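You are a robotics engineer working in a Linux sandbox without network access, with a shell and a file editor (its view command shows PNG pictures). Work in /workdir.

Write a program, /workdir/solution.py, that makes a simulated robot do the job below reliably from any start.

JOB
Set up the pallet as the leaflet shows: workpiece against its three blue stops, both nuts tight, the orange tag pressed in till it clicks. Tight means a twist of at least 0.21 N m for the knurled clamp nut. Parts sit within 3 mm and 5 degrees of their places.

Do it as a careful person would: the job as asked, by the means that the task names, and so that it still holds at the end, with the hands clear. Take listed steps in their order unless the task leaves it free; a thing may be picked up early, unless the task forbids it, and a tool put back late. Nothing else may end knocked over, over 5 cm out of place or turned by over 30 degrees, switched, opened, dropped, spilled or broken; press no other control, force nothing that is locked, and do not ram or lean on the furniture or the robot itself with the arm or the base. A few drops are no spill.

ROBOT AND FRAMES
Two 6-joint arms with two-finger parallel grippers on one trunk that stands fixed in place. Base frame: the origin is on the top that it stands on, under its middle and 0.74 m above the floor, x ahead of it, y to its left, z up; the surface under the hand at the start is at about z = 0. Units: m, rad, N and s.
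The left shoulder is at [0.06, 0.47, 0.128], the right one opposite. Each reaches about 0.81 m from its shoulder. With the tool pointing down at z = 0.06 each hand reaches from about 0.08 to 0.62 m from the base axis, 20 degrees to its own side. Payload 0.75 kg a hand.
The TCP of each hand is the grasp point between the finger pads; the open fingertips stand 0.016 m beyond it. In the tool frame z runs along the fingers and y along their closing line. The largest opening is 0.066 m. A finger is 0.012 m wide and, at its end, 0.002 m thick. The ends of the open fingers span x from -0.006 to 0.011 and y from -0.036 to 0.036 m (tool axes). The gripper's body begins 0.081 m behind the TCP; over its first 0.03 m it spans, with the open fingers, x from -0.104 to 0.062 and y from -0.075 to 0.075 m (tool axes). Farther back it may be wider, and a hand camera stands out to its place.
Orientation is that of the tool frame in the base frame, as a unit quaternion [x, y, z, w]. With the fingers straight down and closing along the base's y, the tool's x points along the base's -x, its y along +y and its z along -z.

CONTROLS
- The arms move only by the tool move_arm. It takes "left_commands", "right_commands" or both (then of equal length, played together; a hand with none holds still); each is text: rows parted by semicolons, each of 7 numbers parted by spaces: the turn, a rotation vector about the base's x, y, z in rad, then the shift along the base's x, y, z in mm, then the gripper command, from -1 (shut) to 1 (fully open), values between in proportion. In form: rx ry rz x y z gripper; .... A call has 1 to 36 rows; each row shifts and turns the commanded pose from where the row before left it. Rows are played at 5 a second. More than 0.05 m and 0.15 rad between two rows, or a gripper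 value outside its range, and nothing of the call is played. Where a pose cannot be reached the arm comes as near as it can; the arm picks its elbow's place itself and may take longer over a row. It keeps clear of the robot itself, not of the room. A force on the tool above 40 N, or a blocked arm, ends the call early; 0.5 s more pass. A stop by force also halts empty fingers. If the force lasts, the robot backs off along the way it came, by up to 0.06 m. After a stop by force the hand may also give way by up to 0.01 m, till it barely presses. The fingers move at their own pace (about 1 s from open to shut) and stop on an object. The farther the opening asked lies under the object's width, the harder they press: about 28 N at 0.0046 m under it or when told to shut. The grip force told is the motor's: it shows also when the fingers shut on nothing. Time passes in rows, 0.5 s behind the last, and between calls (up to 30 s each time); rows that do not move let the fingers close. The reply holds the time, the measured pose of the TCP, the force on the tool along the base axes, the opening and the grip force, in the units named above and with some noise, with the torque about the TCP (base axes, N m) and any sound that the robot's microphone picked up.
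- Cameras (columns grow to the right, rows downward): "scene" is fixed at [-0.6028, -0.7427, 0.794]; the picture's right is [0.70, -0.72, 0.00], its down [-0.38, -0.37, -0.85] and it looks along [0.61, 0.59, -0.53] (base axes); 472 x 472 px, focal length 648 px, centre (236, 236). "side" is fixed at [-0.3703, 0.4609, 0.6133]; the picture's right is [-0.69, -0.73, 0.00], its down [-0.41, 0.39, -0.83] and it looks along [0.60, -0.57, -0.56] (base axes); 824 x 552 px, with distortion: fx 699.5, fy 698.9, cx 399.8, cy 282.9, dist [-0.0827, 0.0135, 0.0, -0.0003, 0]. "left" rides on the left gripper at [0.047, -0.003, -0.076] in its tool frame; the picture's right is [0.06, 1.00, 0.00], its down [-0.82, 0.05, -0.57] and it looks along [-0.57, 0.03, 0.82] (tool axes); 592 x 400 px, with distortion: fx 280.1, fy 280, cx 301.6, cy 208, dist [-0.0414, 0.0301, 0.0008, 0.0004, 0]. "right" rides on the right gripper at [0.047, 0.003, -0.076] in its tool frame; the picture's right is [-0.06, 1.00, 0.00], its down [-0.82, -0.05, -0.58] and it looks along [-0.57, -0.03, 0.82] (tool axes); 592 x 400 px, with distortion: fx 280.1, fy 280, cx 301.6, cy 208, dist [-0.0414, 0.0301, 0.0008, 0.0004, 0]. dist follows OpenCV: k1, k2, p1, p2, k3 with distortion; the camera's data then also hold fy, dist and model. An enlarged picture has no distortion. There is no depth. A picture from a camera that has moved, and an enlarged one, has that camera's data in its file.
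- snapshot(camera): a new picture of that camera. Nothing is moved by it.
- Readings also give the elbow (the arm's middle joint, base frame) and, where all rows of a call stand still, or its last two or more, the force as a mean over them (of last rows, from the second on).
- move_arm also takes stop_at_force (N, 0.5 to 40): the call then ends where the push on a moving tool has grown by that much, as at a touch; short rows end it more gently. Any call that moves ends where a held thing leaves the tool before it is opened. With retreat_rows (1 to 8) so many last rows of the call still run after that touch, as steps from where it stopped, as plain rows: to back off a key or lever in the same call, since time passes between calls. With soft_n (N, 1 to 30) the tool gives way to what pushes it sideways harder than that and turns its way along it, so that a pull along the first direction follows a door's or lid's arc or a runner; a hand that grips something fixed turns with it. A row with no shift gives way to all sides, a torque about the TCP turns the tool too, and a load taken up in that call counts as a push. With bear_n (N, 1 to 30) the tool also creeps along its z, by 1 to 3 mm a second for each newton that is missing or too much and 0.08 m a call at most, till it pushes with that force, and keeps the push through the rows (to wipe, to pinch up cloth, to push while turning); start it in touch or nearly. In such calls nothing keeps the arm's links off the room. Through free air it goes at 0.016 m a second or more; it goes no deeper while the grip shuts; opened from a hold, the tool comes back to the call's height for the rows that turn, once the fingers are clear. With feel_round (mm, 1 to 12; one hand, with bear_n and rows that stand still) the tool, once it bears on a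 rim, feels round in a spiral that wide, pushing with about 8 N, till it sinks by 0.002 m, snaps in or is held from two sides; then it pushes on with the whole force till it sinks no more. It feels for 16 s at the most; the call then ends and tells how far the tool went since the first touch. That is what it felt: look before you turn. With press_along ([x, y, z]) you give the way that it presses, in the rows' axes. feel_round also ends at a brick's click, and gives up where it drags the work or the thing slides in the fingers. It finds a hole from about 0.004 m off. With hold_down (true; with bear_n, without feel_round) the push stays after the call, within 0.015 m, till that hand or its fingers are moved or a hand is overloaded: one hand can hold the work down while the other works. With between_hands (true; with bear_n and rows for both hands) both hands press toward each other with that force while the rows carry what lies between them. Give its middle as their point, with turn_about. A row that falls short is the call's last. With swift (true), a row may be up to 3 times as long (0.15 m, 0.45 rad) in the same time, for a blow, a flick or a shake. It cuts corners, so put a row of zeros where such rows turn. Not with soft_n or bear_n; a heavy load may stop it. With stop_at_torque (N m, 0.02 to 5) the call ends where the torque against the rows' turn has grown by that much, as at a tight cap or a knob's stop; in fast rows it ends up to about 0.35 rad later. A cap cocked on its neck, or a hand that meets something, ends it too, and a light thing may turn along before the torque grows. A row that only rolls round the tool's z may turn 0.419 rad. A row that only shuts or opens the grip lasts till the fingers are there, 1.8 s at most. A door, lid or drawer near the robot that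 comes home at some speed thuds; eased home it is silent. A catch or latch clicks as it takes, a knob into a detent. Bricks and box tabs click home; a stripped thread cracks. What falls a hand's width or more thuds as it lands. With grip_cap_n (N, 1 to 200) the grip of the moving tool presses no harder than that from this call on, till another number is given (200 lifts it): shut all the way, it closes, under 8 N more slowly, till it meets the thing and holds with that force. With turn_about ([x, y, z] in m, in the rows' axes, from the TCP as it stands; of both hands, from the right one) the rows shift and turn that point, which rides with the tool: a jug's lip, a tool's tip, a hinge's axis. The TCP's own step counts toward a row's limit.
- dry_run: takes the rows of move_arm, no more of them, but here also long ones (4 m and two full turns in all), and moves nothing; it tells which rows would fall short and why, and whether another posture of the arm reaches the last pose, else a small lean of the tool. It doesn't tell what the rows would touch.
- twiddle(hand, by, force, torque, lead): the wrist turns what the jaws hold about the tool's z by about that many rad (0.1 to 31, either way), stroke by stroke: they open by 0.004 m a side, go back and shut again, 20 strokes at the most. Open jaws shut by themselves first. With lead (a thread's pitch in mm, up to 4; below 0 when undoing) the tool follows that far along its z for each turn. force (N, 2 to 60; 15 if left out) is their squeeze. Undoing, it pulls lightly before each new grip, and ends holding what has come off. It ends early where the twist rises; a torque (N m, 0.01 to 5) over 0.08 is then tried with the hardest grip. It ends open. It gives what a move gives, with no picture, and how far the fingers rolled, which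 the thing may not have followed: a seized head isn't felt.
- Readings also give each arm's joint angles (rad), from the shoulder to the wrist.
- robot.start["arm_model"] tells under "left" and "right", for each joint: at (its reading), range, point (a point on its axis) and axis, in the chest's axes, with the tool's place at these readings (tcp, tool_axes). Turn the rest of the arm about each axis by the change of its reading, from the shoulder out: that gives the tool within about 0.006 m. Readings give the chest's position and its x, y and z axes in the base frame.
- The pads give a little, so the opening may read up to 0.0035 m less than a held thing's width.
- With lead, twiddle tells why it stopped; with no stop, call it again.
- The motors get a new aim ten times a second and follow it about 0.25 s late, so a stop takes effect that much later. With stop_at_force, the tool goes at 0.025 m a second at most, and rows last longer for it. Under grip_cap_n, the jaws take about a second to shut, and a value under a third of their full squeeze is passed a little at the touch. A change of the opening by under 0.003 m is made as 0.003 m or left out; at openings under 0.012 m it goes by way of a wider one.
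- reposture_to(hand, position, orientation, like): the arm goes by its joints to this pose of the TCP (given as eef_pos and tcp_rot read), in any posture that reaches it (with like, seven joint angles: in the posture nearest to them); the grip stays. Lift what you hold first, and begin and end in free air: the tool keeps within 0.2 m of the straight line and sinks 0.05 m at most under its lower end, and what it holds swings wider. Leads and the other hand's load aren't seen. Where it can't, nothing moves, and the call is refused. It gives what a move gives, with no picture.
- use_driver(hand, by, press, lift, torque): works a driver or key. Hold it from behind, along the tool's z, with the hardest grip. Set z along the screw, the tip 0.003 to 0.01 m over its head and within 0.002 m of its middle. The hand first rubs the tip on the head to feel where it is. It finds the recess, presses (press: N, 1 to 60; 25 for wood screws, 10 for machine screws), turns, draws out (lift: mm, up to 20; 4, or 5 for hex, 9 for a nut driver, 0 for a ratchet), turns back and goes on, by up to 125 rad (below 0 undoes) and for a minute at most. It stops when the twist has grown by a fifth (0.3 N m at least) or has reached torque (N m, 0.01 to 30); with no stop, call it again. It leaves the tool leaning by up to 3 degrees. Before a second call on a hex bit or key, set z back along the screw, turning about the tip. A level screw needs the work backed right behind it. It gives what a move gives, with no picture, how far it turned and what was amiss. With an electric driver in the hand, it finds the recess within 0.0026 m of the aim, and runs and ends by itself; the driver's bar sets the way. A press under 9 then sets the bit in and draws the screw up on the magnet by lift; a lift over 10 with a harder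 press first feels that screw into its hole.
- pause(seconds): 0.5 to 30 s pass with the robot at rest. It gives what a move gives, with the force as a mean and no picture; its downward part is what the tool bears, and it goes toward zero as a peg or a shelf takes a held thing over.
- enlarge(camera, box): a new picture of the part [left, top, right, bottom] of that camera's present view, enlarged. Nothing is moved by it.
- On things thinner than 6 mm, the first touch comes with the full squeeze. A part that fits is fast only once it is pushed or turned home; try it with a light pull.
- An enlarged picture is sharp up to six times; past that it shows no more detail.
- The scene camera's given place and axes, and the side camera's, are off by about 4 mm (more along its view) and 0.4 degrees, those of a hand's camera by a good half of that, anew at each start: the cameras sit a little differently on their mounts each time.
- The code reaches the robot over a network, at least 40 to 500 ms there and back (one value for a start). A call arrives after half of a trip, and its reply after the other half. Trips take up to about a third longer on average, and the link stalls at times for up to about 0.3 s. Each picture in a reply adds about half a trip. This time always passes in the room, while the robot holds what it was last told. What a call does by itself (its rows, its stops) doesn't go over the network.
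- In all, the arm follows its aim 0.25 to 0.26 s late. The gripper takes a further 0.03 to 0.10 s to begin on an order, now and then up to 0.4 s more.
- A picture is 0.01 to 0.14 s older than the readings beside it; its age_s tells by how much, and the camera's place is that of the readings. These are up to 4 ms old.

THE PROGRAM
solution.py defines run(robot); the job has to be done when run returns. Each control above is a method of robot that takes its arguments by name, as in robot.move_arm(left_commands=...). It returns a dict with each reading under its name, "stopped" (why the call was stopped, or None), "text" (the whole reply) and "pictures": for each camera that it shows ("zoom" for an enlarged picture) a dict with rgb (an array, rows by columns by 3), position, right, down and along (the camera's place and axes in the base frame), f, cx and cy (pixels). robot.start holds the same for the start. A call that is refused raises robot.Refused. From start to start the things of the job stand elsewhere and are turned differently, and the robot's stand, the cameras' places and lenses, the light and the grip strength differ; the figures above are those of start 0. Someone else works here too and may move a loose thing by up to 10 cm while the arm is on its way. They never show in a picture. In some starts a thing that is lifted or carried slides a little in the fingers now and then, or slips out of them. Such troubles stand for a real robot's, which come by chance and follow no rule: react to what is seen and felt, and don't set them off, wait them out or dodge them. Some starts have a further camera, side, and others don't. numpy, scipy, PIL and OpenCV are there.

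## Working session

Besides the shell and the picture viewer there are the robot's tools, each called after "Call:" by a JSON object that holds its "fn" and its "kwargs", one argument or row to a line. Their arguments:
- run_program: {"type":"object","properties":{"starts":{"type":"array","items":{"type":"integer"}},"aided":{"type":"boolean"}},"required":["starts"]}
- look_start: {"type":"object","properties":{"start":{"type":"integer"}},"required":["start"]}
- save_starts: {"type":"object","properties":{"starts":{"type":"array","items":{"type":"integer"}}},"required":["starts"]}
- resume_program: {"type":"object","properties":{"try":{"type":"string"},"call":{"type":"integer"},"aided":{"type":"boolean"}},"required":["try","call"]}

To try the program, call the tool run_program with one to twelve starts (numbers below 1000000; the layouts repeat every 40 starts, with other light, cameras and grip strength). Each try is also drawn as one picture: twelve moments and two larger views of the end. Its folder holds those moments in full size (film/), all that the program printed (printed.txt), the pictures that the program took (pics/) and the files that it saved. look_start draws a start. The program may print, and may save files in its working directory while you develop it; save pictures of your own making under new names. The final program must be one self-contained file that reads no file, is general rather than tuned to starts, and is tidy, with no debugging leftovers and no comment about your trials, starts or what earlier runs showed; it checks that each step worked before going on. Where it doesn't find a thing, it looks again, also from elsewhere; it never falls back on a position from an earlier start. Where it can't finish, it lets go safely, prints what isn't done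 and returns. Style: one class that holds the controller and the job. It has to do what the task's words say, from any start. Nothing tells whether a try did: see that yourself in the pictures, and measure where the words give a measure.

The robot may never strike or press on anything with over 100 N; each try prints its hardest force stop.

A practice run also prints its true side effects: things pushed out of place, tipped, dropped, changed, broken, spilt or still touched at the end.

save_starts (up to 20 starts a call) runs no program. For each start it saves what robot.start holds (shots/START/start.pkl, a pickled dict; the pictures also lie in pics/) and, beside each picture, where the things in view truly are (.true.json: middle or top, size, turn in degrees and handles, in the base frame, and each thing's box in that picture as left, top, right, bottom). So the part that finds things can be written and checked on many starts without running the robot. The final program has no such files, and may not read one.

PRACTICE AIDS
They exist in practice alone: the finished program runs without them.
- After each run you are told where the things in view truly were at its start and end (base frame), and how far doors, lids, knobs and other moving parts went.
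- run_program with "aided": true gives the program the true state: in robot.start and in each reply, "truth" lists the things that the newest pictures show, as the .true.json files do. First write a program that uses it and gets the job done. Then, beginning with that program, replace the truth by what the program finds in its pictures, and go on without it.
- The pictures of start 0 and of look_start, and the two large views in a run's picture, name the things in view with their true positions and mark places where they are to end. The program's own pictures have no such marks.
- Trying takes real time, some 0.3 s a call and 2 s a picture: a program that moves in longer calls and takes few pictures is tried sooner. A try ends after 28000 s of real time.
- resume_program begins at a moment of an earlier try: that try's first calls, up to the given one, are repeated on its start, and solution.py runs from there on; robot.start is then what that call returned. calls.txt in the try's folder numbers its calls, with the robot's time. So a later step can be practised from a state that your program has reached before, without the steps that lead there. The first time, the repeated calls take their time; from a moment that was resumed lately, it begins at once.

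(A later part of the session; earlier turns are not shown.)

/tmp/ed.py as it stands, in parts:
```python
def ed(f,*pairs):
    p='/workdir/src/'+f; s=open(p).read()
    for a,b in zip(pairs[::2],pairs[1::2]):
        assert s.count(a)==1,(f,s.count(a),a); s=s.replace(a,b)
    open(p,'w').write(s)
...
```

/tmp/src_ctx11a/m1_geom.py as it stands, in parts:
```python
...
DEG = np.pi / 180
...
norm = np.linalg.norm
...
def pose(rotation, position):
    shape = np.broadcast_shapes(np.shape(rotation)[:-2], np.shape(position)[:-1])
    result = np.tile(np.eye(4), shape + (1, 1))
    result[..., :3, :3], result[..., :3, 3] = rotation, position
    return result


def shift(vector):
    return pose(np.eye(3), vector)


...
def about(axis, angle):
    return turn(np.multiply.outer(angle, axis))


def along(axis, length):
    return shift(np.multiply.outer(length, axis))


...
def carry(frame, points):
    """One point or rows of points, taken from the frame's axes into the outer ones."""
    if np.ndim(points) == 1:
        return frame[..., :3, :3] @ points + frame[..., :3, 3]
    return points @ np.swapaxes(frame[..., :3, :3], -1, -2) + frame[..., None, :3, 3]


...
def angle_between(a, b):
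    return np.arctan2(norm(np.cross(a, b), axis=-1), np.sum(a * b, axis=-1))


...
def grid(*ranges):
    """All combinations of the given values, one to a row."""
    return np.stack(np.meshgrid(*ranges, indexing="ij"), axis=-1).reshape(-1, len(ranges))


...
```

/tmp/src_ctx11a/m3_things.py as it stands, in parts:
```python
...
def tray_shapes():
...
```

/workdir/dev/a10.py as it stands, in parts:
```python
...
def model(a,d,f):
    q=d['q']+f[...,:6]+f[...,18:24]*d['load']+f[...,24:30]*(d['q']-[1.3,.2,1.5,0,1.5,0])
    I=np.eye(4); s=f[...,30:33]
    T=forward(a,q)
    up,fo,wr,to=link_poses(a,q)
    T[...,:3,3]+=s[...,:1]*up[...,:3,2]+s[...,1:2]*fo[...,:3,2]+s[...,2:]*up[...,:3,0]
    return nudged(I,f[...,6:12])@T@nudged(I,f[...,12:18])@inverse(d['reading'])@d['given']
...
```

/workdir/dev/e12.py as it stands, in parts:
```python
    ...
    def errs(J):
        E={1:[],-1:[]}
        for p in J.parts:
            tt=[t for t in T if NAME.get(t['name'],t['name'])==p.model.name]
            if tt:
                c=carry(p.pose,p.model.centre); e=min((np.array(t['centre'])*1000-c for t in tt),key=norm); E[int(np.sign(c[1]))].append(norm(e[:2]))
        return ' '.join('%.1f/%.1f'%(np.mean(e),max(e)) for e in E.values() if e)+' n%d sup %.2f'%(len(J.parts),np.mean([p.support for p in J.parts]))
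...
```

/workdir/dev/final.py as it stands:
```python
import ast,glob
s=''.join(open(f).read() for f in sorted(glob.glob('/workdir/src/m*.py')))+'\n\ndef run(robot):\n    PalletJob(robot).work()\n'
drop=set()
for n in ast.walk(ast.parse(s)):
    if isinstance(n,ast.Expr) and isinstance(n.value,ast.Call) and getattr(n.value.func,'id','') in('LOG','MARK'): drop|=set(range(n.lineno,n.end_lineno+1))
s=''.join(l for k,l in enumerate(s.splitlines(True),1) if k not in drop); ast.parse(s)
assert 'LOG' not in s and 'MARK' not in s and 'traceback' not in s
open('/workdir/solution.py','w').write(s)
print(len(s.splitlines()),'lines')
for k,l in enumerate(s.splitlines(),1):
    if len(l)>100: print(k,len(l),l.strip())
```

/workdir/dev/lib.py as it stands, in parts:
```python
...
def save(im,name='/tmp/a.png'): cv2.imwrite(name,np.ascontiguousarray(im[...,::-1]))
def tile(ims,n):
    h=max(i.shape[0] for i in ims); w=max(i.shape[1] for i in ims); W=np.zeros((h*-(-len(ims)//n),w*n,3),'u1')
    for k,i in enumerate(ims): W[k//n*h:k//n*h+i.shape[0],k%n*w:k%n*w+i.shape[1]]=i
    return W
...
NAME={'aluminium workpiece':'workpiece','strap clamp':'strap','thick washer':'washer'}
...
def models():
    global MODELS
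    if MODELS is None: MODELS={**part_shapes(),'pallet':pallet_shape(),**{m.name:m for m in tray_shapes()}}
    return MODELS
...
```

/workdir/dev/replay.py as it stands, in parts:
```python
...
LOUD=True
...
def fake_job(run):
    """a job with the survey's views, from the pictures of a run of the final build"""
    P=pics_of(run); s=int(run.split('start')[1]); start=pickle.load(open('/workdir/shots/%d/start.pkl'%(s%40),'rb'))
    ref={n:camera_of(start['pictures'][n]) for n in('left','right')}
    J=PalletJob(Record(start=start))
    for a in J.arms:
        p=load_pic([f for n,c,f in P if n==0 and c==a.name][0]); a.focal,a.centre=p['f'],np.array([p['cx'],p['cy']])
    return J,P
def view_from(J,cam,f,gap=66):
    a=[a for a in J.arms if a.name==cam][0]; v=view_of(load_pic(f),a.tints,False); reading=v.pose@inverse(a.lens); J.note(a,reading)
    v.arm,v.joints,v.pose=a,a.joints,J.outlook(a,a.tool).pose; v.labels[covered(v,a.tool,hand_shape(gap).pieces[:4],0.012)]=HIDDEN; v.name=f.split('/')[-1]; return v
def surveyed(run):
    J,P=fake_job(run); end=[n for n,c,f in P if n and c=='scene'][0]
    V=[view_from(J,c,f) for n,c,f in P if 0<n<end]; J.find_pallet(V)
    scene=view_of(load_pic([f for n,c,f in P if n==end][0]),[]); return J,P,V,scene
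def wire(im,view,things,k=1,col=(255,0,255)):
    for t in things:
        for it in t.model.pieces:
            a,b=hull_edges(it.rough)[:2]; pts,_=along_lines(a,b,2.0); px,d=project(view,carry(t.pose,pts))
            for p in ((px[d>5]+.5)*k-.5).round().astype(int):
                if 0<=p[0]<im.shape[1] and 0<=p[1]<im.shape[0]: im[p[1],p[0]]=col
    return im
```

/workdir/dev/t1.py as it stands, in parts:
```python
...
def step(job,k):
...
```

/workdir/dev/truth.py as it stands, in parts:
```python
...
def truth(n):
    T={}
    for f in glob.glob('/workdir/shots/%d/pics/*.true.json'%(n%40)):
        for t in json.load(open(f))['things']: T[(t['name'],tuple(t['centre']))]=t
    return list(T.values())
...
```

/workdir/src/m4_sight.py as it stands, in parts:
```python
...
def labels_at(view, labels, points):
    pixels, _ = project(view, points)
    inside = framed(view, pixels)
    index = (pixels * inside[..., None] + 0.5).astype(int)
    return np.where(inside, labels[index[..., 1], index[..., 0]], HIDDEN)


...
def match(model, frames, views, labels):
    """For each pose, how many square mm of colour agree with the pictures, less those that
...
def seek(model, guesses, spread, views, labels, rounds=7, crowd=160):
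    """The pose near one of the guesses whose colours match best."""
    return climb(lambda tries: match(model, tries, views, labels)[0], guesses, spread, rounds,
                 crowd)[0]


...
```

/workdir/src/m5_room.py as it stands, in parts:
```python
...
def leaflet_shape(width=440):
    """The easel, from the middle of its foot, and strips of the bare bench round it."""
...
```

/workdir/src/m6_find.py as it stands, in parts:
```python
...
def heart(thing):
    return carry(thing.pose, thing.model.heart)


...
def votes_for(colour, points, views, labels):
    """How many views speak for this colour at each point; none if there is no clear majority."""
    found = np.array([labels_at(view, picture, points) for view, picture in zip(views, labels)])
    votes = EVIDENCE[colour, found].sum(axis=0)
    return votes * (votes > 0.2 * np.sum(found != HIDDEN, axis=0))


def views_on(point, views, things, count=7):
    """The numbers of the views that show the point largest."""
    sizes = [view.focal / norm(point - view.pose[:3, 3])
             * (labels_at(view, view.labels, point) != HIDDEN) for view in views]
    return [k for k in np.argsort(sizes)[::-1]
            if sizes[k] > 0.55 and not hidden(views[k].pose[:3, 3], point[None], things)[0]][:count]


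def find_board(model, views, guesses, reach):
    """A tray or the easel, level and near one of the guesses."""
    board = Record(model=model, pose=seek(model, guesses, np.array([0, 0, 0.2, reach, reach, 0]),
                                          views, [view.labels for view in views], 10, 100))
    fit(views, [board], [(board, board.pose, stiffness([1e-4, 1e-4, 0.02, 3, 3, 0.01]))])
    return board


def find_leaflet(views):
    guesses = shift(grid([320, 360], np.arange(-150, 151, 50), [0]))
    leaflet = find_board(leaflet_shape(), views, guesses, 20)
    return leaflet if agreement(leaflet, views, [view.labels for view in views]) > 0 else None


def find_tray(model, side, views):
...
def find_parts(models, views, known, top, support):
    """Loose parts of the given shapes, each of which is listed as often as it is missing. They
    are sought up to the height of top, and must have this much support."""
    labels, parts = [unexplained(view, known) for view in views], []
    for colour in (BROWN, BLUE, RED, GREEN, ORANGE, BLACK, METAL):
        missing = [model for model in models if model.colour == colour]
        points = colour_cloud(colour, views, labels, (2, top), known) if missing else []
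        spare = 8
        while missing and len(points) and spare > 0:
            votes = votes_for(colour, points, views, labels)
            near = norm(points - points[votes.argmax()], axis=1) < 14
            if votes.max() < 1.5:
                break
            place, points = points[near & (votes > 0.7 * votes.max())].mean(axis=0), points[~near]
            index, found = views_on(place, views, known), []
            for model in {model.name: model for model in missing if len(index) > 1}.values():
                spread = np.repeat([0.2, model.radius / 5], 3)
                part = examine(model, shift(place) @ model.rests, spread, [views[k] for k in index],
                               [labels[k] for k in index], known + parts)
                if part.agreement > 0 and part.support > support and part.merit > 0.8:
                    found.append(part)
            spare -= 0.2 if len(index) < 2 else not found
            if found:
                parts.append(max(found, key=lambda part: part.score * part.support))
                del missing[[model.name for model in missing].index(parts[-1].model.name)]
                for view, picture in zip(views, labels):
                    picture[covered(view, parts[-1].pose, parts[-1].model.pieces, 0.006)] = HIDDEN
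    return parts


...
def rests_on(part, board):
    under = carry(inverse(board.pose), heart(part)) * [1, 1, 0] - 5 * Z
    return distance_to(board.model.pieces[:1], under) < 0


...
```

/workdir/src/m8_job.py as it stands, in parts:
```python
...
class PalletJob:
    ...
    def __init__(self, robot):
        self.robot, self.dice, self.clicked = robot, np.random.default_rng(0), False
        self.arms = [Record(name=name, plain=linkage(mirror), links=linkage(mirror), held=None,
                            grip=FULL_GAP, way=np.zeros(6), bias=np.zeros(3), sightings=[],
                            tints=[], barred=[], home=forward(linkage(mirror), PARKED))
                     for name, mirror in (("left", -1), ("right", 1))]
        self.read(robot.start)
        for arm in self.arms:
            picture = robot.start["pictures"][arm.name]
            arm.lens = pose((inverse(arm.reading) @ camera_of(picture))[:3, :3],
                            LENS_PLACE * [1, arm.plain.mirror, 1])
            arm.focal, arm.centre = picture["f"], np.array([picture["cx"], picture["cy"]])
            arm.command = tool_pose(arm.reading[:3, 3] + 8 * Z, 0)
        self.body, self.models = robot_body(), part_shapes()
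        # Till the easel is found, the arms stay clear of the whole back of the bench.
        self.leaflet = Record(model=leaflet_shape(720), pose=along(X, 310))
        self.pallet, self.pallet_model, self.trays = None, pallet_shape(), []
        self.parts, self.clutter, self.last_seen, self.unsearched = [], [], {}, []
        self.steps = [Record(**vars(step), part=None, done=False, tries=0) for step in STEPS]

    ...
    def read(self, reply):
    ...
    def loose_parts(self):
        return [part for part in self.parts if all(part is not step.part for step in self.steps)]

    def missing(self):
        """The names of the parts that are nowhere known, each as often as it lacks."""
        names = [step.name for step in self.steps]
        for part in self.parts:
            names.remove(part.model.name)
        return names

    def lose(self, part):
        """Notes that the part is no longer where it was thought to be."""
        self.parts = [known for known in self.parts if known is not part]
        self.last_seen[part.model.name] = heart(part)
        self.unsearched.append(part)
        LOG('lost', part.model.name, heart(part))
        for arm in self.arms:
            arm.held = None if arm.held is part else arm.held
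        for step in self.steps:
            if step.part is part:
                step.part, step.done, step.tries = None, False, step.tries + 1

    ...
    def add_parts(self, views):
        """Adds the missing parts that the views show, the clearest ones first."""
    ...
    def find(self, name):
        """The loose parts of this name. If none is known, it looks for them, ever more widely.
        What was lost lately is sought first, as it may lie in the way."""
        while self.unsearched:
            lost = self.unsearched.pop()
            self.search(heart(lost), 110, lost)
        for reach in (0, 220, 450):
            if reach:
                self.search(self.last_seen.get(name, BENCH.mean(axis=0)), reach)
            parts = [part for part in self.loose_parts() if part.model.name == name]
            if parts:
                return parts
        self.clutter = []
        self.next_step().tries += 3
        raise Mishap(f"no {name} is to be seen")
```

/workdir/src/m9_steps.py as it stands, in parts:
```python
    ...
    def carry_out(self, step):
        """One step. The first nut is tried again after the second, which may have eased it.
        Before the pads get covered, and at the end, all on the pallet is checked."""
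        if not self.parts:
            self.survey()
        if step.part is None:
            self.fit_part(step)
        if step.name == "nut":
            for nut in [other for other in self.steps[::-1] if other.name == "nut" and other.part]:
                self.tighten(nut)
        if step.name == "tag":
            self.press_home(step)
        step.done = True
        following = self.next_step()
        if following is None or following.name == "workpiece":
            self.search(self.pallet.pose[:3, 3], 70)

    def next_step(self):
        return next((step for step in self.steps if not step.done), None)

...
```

```bash
cd /workdir && rm -rf /tmp/src_ctx12a && cp -r src /tmp/src_ctx12a && cat dev/ed.py && cat > /tmp/e.py <<'E'
exec(open('dev/ed.py').read())
ed('m6_find.py',
"""    guesses = shift(grid([320, 360], np.arange(-150, 151, 50), [0]))
    leaflet = find_board(leaflet_shape(), views, guesses, 20)
""","""    guesses = shift(grid([300, 330, 360], np.arange(-180, 151, 15), [0]))
    leaflet = find_board(leaflet_shape(), views, guesses, 12)
""",
"""    \"\"\"Loose parts of the given shapes, each of which is listed as often as it is missing. They
    are sought up to the height of top, and must have this much support.\"\"\"""",
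"""    \"\"\"Loose parts of the given shapes, each of which is listed as often as it is missing. They
    are sought up to the height of top, and must have this much support. Where a lead comes to
    nothing, those near it have to wait.\"\"\"""",
"""        spare = 8
        while missing and len(points) and spare > 0:
            votes = votes_for(colour, points, views, labels)
            near = norm(points - points[votes.argmax()], axis=1) < 14
            if votes.max() < 1.5:
                break
            place, points = points[near & (votes > 0.7 * votes.max())].mean(axis=0), points[~near]
""","""        spare, false_leads = 10, []
        while missing and len(points) and spare > 0:
            votes = votes_for(colour, points, views, labels)
            if votes.max() < 1.5:
                break
            tried = sum(norm(points - lead, axis=1) < 40 for lead in false_leads)
            best = np.argmax(votes * (votes >= 1.5) / (1 + tried))
            near = norm(points - points[best], axis=1) < 14
            place, points = points[near & (votes > 0.7 * votes[best])].mean(axis=0), points[~near]
""",
"""            spare -= 0.2 if len(index) < 2 else not found
""","""            spare -= 0.2 if len(index) < 2 else not found
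            false_leads += [] if found else [place]
""")
ed('m8_job.py',
"""        self.parts, self.clutter, self.last_seen, self.unsearched = [], [], {}, []
""","""        self.parts, self.clutter, self.unsearched = [], [], []
        self.last_seen, self.empty_spots = {}, []
""",
"""        \"\"\"Notes that the part is no longer where it was thought to be.\"\"\"
        self.parts = [known for known in self.parts if known is not part]
        self.last_seen[part.model.name] = heart(part)
        self.unsearched.append(part)
""","""        \"\"\"Notes that the part is no longer where it was thought to be. What is lost time after
        time on one spot of the bench is taken for something else.\"\"\"
        self.parts = [known for known in self.parts if known is not part]
        self.last_seen[part.model.name] = heart(part)
        self.unsearched.append(part)
        if not rests_on(part, self.pallet):
            self.empty_spots.append(heart(part))
            if np.sum(norm(self.empty_spots - heart(part), axis=1) < 20) > 3:
                self.clutter.append(part)
""")
E
python3 /tmp/e.py; cat > /tmp/chk.py <<'E'
exec(open('/workdir/dev/replay.py').read()); LOUD=False
def load(run):
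    W,p=pickle.load(open('/tmp/sv/%s.pkl'%run,'rb'))
    for v in W: v.rgb=v.rgb.astype('f4')
    return W,p
M=leaflet_shape()
for run in sys.argv[1:]:
    W,p=load(run); V=W[:-1]; s=int(run.split('start')[1]); J,_=fake_job(run); J.pallet=Record(model=J.pallet_model,pose=p); t0=time.time()
    L=find_leaflet(W); t1=time.time(); J.leaflet=L; lab=[v.labels for v in W]
    B=seek(M,shift(grid([300,320,340,360,380], np.arange(-200,151,15),[0])),np.array([0,0,.1,10,10,0]),W,lab,10,300); t2=time.time()
    J.trays=[t for t in (find_tray(m,k,V) for m,k in zip(tray_shapes(),(1,-1))) if t]; J.add_parts(V); T=truth(s%40); errs=[]
    for q in J.parts:
        tt=[t for t in T if NAME.get(t['name'],t['name'])==q.model.name]
        if tt:
            c=carry(q.pose,q.model.centre); t=min(tt,key=lambda t:norm(np.array(t['centre'])*1000-c))
            e=norm(np.array(t['centre'])*1000-c); tl=angle_between(q.pose[:3,2],Z)/DEG
            if e>8 or abs(tl-t['tilt'])>12: errs.append('%s e%.0f tilt %.0f/%.0f s%.2f'%(q.model.name,e,tl,t['tilt'],q.support))
        elif q.support<.6: errs.append('%s faint %s'%(q.model.name,heart(q)))
    print(run,(L.pose-B)[:2,3].round(),'%.1fs'%(t1-t0),len(J.trays),J.missing(),errs,'%.0fs'%(time.time()-t2),flush=True)
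E
time (ls /tmp/sv | sed 's/.pkl//' | OMP_NUM_THREADS=1 OPENBLAS_NUM_THREADS=1 timeout 560 xargs -P 2 -n 18 python3 /tmp/chk.py)
```

```text
def ed(f,*pairs):
    p='/workdir/src/'+f; s=open(p).read()
    for a,b in zip(pairs[::2],pairs[1::2]):
        assert s.count(a)==1,(f,s.count(a),a); s=s.replace(a,b)
    open(p,'w').write(s)
def cut(f,start,end,new):
    p='/workdir/src/'+f; s=open(p).read(); assert s.count(start)==1,(start,s.count(start)); a=s.index(start); b=s.index(end,a+1) if end else len(s)
    open(p,'w').write(s[:a]+new+s[b:])
049_start110 [ 4. -1.] 1.9s 2 [] [] 10s
048_start52 [ 1. -2.] 1.9s 2 [] [] 11s
048_start53 [4. 2.] 1.9s 2 [] [] 9s
049_start111 [2. 2.] 2.0s 2 [] [] 11s
048_start54 [1. 3.] 1.7s 2 [] [] 10s
049_start112 [ 4. -2.] 1.8s 2 [] [] 10s
048_start55 [ 2. -0.] 1.6s 2 [] [] 10s
049_start113 [0. 2.] 1.7s 2 [] [] 10s
048_start56 [ 7. -2.] 1.6s 2 [] [] 9s
049_start114 [ 3. -2.] 1.7s 2 [] [] 10s
048_start57 [1. 0.] 1.8s 2 [] [] 10s
049_start115 [ 9. 32.] 1.8s 2 [] [] 11s
048_start58 [ -0. -10.] 2.2s 2 [] [] 11s
050_start116 [ 6. -0.] 1.9s 2 [] [] 11s
048_start59 [  0. -18.] 2.0s 2 [] [] 11s
050_start117 [1. 1.] 2.0s 2 [] [] 12s
048_start60 [1. 3.] 2.1s 2 [] [] 12s
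050_start118 [3. 3.] 1.9s 2 [] [] 10s
048_start61 [  2. -16.] 1.7s 2 [] ['strap e8 tilt 0/0 s0.89', 'washer e8 tilt 0/0 s0.86'] 9s
050_start119 [0. 2.] 2.1s 2 [] [] 10s
048_start62 [ 4. -1.] 1.8s 2 [] [] 10s
050_start120 [1. 3.] 2.2s 2 [] [] 11s
048_start63 [-1.  2.] 1.9s 2 [] [] 10s
050_start121 [0. 2.] 2.4s 2 [] [] 12s
049_start104 [ 2. -1.] 1.8s 2 [] [] 10s
050_start123 [ 5. -1.] 2.0s 2 [] [] 10s
049_start105 [ 3. -1.] 1.8s 2 [] [] 10s
050_start125 [5. 4.] 1.7s 2 [] [] 9s
049_start106 [  1. -18.] 1.7s 2 [] [] 14s
050_start127 [0. 0.] 1.6s 2 [] [] 9s
050_start128 [ 2. -1.] 1.7s 2 [] [] 9s
049_start107 [0. 1.] 1.7s 2 [] [] 13s
050_start129 [0. 2.] 1.7s 2 [] ['stop pin e8 tilt 0/0 s0.82', 'stop pin e8 tilt 0/0 s0.88', 'heel post e8 tilt 0/0 s0.83'] 9s
049_start108 [ 1. -2.] 1.6s 2 [] [] 9s
050_start131 [1. 5.] 1.8s 2 [] [] 10s
049_start109 [2. 1.] 1.7s 2 [] [] 9s
real	4m51.832s
user	9m29.316s
sys	0m2.680s
```

```bash
cd /workdir && grep -n "def along" -A4 src/m1_geom.py | head; cat > /tmp/e.py <<'E'
exec(open('dev/ed.py').read())
ed('m6_find.py',
"""    guesses = shift(grid([300, 330, 360], np.arange(-180, 151, 15), [0]))
    leaflet = find_board(leaflet_shape(), views, guesses, 12)
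""","""    \"\"\"The easel, found first by its face and then, sliding along that, by its ends; or None.\"\"\"
    guesses = shift(grid([300, 330, 360], np.arange(-180, 151, 15), [0]))
    rough = find_board(leaflet_shape(), views, guesses, 12)
    leaflet = find_board(rough.model, views, rough.pose @ along(Y, np.arange(-80, 81, 4)), 4)
""")
E
python3 /tmp/e.py; cat > /tmp/a.py <<'E'
exec(open('/workdir/dev/replay.py').read())
def load(run):
    W,p=pickle.load(open('/tmp/sv/%s.pkl'%run,'rb'))
    for v in W: v.rgb=v.rgb.astype('f4')
    return W
M=leaflet_shape(); out=[]
for run in sys.argv[1:]:
    V=load(run); lab=[v.labels for v in V]
    L=find_leaflet(V)
    B=seek(M,shift(grid([300,320,340,360,380], np.arange(-200,151,15),[0])),np.array([0,0,.1,10,10,0]),V,lab,10,300)
    out.append('%s:%s'%(run.split('start')[1],(L.pose-B)[:2,3].round().astype(int)))
print(' '.join(out))
E
ls /tmp/sv | sed 's/.pkl//' | OMP_NUM_THREADS=1 OPENBLAS_NUM_THREADS=1 timeout 560 xargs -P 2 -n 18 python3 /tmp/a.py
```

```text
45:def along(axis, length):
46-    return shift(np.multiply.outer(length, axis))
47-
48-
49-def inverse(frame):
110:[4 0] 111:[2 2] 112:[3 5] 113:[1 1] 114:[ 3 -2] 115:[ 9 30] 116:[6 0] 117:[0 2] 118:[3 2] 119:[1 3] 120:[1 1] 121:[0 2] 123:[ 5 10] 125:[5 4] 127:[0 0] 128:[ 2 -1] 129:[1 2] 131:[2 6]
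52:[ 1 -1] 53:[3 3] 54:[1 3] 55:[2 0] 56:[ 8 -2] 57:[ 1 11] 58:[0 0] 59:[ 0 -2] 60:[2 4] 61:[1 0] 62:[ 4 -1] 63:[-1  2] 104:[ 2 -1] 105:[3 0] 106:[  1 -18] 107:[0 1] 108:[ 2 -2] 109:[1 1]
```

```bash
cd /workdir && cat > /tmp/a.py <<'E'
exec(open('/workdir/dev/replay.py').read())
def load(run):
    W,p=pickle.load(open('/tmp/sv/%s.pkl'%run,'rb'))
    for v in W: v.rgb=v.rgb.astype('f4')
    return W
M=leaflet_shape(); ims=[]
print(len(M.spots.points),np.bincount(M.spots.colours))
for run in ('049_start115','049_start106','050_start125','048_start57'):
    V=load(run); lab=[v.labels for v in V]; lab2=[np.where(np.isin(l,(TABLE,HIDDEN)),l,METAL) for l in lab]
    L=find_leaflet(V); T=L.pose@along(Y,np.arange(-60,61,10))
    for l in (lab,lab2): s=match(M,T,V,l)[0]/1000; print(run,(s-s.max()).round().astype(int))
    c=carry(L.pose,np.array([[0,-210,0],[0,210,0]]))
    for p in c:
        k=views_on(p,V[:-1],[])
        ims.append(wire(np.clip(V[k[0]].rgb,0,255).astype('u1').copy(),V[k[0]],[L]) if k else np.zeros((400,592,3),'u1'))
save(tile([cv2.resize(i,None,fx=.62,fy=.62,interpolation=cv2.INTER_AREA) for i in ims],4))
E
rm -f /tmp/a.png; python3 /tmp/a.py
```

```text
584 [ 84   0 500]
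049_start115 [-75 -95 -96 -51 -44 -20   0 -31 -40 -69 -62 -46 -51]
049_start115 [-70 -72 -61 -35 -15  -7   0 -25 -29 -32 -21 -30 -17]
049_start106 [ -49  -77  -55  -24  -28  -20    0  -24   -7  -78  -60  -83 -126]
049_start106 [-84 -63 -35 -23 -17 -31   0 -19 -24 -41 -63 -89 -90]
050_start125 [ -17  -40  -64  -27   -9  -29    0  -69  -50  -96 -126 -112 -144]
050_start125 [ -56  -33  -29  -16   -3  -16    0  -45  -72  -92 -100 -120 -138]
048_start57 [ -65  -90  -66  -42  -31   -1    0  -36  -28  -79  -75  -67 -108]
048_start57 [-99 -74 -44 -32  -4   0  -6 -21 -33 -55 -61 -65 -74]
```

View /tmp/a.png

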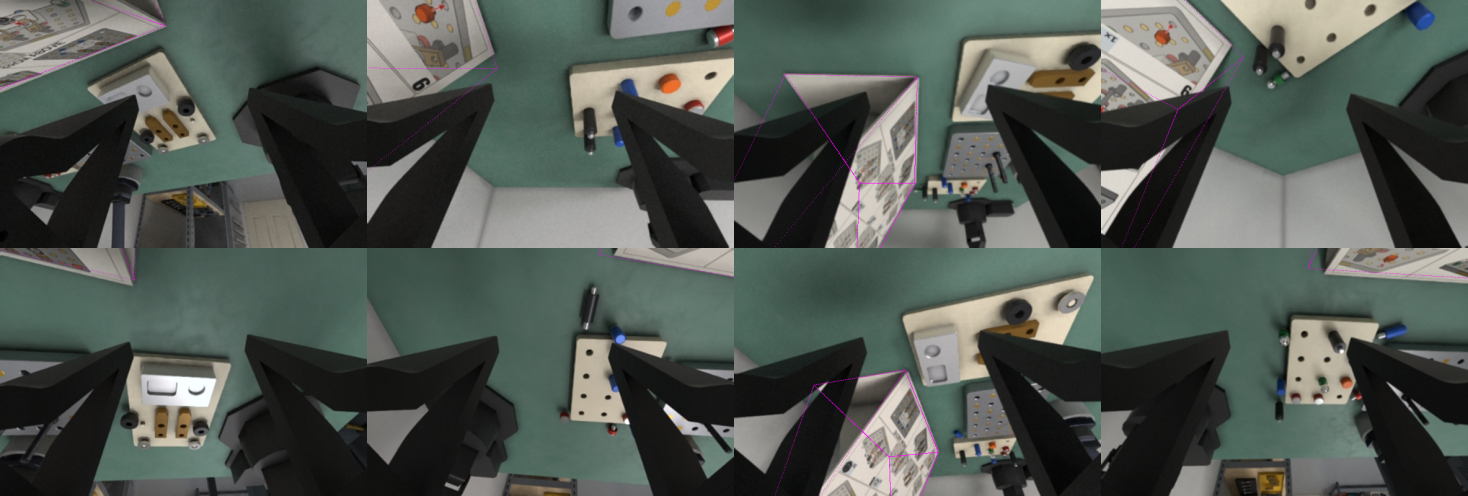

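```bash
cd /workdir && cat > /tmp/e.py <<'E'
exec(open('dev/ed.py').read())
ed('m6_find.py',
"""    \"\"\"The easel, found first by its face and then, sliding along that, by its ends; or None.\"\"\"
""","""    \"\"\"The easel, found first by its face and then, sliding along that, by its ends; or None.
    As it is printed in many colours, all that counts is where the bench shows.\"\"\"
    views = [Record(**vars(view)) for view in views]
    for view in views:
        view.labels = np.where(np.isin(view.labels, (TABLE, HIDDEN)), view.labels, np.uint8(METAL))
""")
E
python3 /tmp/e.py; cat > /tmp/a.py <<'E'
exec(open('/workdir/dev/replay.py').read())
def load(run):
    W,p=pickle.load(open('/tmp/sv/%s.pkl'%run,'rb'))
    for v in W: v.rgb=v.rgb.astype('f4')
    return W
out=[]
def ends(L,V):
    ys=np.arange(-300,301,2.); P=carry(L.pose,np.c_[ys*0+16,ys,ys*0+2]); F=np.array([labels_at(v,v.labels,P) for v in V[:-1]])
    seen=(F!=HIDDEN).sum(0); on=((F!=HIDDEN)&(F!=TABLE)).sum(0)/np.maximum(seen,1)
    off=ys[(on<.6)&(seen>0)]
    xs=np.arange(-40,41,1.); Q=carry(L.pose,grid(xs,[-150,0,150],[0])); F=np.array([labels_at(v,v.labels,Q) for v in V[:-1]]); on=(((F!=HIDDEN)&(F!=TABLE)).sum(0)/np.maximum((F!=HIDDEN).sum(0),1)).reshape(len(xs),3)
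    return int(max(off[off<-100],default=-999)),int(min(off[off>100],default=999)),[int(max(xs[on[:,k]<.6],default=-99)) for k in range(3)]
for run in sys.argv[1:]:
    V=load(run); L=find_leaflet(V)
    print(run.split('start')[1],*ends(L,V))
E
ls /tmp/sv | sed 's/.pkl//' | OMP_NUM_THREADS=1 OPENBLAS_NUM_THREADS=1 timeout 560 xargs -P 2 -n 18 python3 /tmp/a.py | paste - - -
```

```text
52 -228 210 [-2, -2, -2]	53 -230 206 [-6, -6, -4]	54 -228 208 [-1, -3, -4]
55 -228 204 [-3, -3, -4]	56 -202 232 [4, 2, -1]	57 -216 228 [-3, -4, -4]
58 -230 206 [-3, -3, -4]	59 -202 224 [-3, -2, 0]	60 -228 212 [-1, -1, -1]
61 -210 234 [-3, -3, -4]	62 -216 228 [-4, 1, 5]	63 -228 206 [-2, -2, -4]
104 -228 200 [-2, -3, -3]	105 -226 230 [-1, -2, -4]	106 -240 204 [-1, -2, -2]
107 -210 230 [-4, -2, -1]	108 -230 212 [-2, -3, -3]	109 -232 208 [-2, -3, -5]
110 -202 232 [-3, 1, 4]	111 -208 230 [-5, -2, 2]	112 -234 204 [0, -2, -4]
113 -228 206 [-1, -2, -2]	114 -230 210 [1, -3, -7]	115 -224 210 [-1, -2, -6]
116 -208 232 [-4, -1, 1]	117 -218 226 [-3, -2, -3]	118 -226 212 [-2, -2, -1]
119 -218 218 [-4, -2, 0]	120 -218 220 [-2, -1, -2]	121 -226 212 [-2, -4, -5]
123 -226 212 [0, 0, -3]	125 -206 230 [1, 5, 7]	127 -208 226 [-2, -3, -4]
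128 -224 220 [-1, -2, -4]	129 -228 204 [-2, -3, -3]	131 -210 226 [-1, 0, 0]
```

```bash
cd /workdir && cat > /tmp/a.py <<'E'
exec(open('/workdir/dev/replay.py').read())
J,P,V,scene=surveyed('050_start125')
J.leaflet=Record(model=leaflet_shape(),pose=shift([334.5,-50.6,0])@about(Z,-5.7*DEG))
J.trays=[find_tray(m,k,V) for m,k in zip(tray_shapes(),(1,-1))]
LOUD=False; J.add_parts(V); print(J.missing(),[(heart(p),round(p.support,2)) for p in J.parts if p.model.name=='washer'])
# the state at the second washer, wide search
for st in J.steps:
    if st.name=='washer' and any(s.part and s.name=='washer' for s in J.steps): break
    c=[p for p in J.loose_parts() if p.model.name==st.name]; st.part=max(c,key=lambda p:p.pose[1,3]) if st.name=='washer' else c[0]; st.part.pose=J.pallet.pose@st.place; st.done=True
J.parts=[p for p in J.parts if not(p.model.name=='washer' and any(p is q for q in J.loose_parts()))]
W=[view_from(J,c,f) for n,c,f in P if 861<=n<=921 and c!='zoom']; print(len(W),J.missing())
_ex=examine
def examine(model,g,*a):
    p=_ex(model,g,*a); print('ex',g[0,:3,3],heart(p),round(p.support,2),round(p.agreement,2),round(p.merit,2)); return p
LOUD=True; J.add_parts(W)
# phantom memory
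ph=Record(model=J.models['washer'],pose=shift([377,190,12.]))
for k in range(5): J.lose(ph); print(len(J.clutter),end=' ')
E
python3 /tmp/a.py; sed -n 1,200p src/m6_find.py | grep -n "def find_parts" -A38
```

```text
[] [(array([  21.57, -208.67,   25.75]), np.float64(0.82)), (array([  17.3 , -311.92,   25.75]), np.float64(0.75))]
30 ['washer']
ex [377.7  198.56  14.57] [375.95 190.77  10.26] 0.27 0.93 1.25
ex [400.28 196.54  53.47] [393.35 188.49  50.33] 0.25 0.72 1.03
ex [430.73 204.78  84.85] [432.43 194.23  89.33] 0.15 0.53 0.73
ex [  23.72 -304.96   22.3 ] [  18.21 -312.33   25.75] 0.77 0.87 1.74
found washer [  18.21 -312.33   25.75] [-0. -0.  1.] 0.77 0.87
lost washer [377.   190.    16.75]
0 lost washer [377.   190.    16.75]
0 lost washer [377.   190.    16.75]
0 lost washer [377.   190.    16.75]
1 lost washer [377.   190.    16.75]
2 132:def find_parts(models, views, known, top, support):
133-    """Loose parts of the given shapes, each of which is listed as often as it is missing. They
134-    are sought up to the height of top, and must have this much support. Where a lead comes to
135-    nothing, those near it have to wait."""
136-    labels, parts = [unexplained(view, known) for view in views], []
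137-    for colour in (BROWN, BLUE, RED, GREEN, ORANGE, BLACK, METAL):
138-        missing = [model for model in models if model.colour == colour]
139-        points = colour_cloud(colour, views, labels, (2, top), known) if missing else []
140-        spare, false_leads = 10, []
141-        while missing and len(points) and spare > 0:
142-            votes = votes_for(colour, points, views, labels)
143-            if votes.max() < 1.5:
144-                break
145-            tried = sum(norm(points - lead, axis=1) < 40 for lead in false_leads)
146-            best = np.argmax(votes * (votes >= 1.5) / (1 + tried))
147-            near = norm(points - points[best], axis=1) < 14
148-            place, points = points[near & (votes > 0.7 * votes[best])].mean(axis=0), points[~near]
149-            index, found = views_on(place, views, known), []
150-            for model in {model.name: model for model in missing if len(index) > 1}.values():
151-                spread = np.repeat([0.2, model.radius / 5], 3)
152-                part = examine(model, shift(place) @ model.rests, spread, [views[k] for k in index],
153-                               [labels[k] for k in index], known + parts)
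154-                if part.agreement > 0 and part.support > support and part.merit > 0.8:
155-                    found.append(part)
156-            spare -= 0.2 if len(index) < 2 else not found
157-            false_leads += [] if found else [place]
158-            if found:
159-                parts.append(max(found, key=lambda part: part.score * part.support))
160-                del missing[[model.name for model in missing].index(parts[-1].model.name)]
161-                for view, picture in zip(views, labels):
162-                    picture[covered(view, parts[-1].pose, parts[-1].model.pieces, 0.006)] = HIDDEN
163-    return parts
164-
165-
166-def traced(part, views, things):
167-    """Moves a part that its colour doesn't set off onto the edges near it, and tells whether
168-    they show it to be there."""
169-    firmness = stiffness([0.05] * 3 + [4] * 3)
170-    fit(views, [part], [(part, part.pose, firmness)], things, (8, 5, 3, 2, 2))
```

```bash
cd /workdir && cat > /tmp/e.py <<'E'
exec(open('dev/ed.py').read())
ed('m8_job.py',"""        self.clutter = []
        self.next_step()""","""        self.clutter, self.empty_spots = [], []
        self.next_step()""")
ed('m9_steps.py',"""        step.done = True
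""","""        step.done, self.empty_spots = True, []
""")
E
python3 /tmp/e.py; python3 dev/final.py; cp solution.py dev/final_v2.py; diff dev/final_v1.py solution.py; awk 'length>100' solution.py | wc -l; python3 -c "import ast;ast.parse(open('solution.py').read())"
```

```text
2120 lines
998,999c998,1005
<     guesses = shift(grid([320, 360], np.arange(-150, 151, 50), [0]))
<     leaflet = find_board(leaflet_shape(), views, guesses, 20)
---
>     """The easel, found first by its face and then, sliding along that, by its ends; or None.
>     As it is printed in many colours, all that counts is where the bench shows."""
>     views = [Record(**vars(view)) for view in views]
>     for view in views:
>         view.labels = np.where(np.isin(view.labels, (TABLE, HIDDEN)), view.labels, np.uint8(METAL))
>     guesses = shift(grid([300, 330, 360], np.arange(-180, 151, 15), [0]))
>     rough = find_board(leaflet_shape(), views, guesses, 12)
>     leaflet = find_board(rough.model, views, rough.pose @ along(Y, np.arange(-80, 81, 4)), 4)
1067c1073,1074
<     are sought up to the height of top, and must have this much support."""
---
>     are sought up to the height of top, and must have this much support. Where a lead comes to
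>     nothing, those near it have to wait."""
1072c1079
<         spare = 8
---
>         spare, false_leads = 10, []
1075d1081
<             near = norm(points - points[votes.argmax()], axis=1) < 14
1078c1084,1087
<             place, points = points[near & (votes > 0.7 * votes.max())].mean(axis=0), points[~near]
---
>             tried = sum(norm(points - lead, axis=1) < 40 for lead in false_leads)
>             best = np.argmax(votes * (votes >= 1.5) / (1 + tried))
>             near = norm(points - points[best], axis=1) < 14
>             place, points = points[near & (votes > 0.7 * votes[best])].mean(axis=0), points[~near]
1086a1096
>             false_leads += [] if found else [place]
1166c1176,1177
<         self.parts, self.clutter, self.last_seen, self.unsearched = [], [], {}, []
---
>         self.parts, self.clutter, self.unsearched = [], [], []
>         self.last_seen, self.empty_spots = {}, []
1215c1226,1227
<         """Notes that the part is no longer where it was thought to be."""
---
>         """Notes that the part is no longer where it was thought to be. What is lost time after
>         time on one spot of the bench is taken for something else."""
1218a1231,1234
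>         if not rests_on(part, self.pallet):
>             self.empty_spots.append(heart(part))
>             if np.sum(norm(self.empty_spots - heart(part), axis=1) < 20) > 3:
>                 self.clutter.append(part)
1536c1552
<         self.clutter = []
---
>         self.clutter, self.empty_spots = [], []
2071c2087
<         step.done = True
---
>         step.done, self.empty_spots = True, []
0
```

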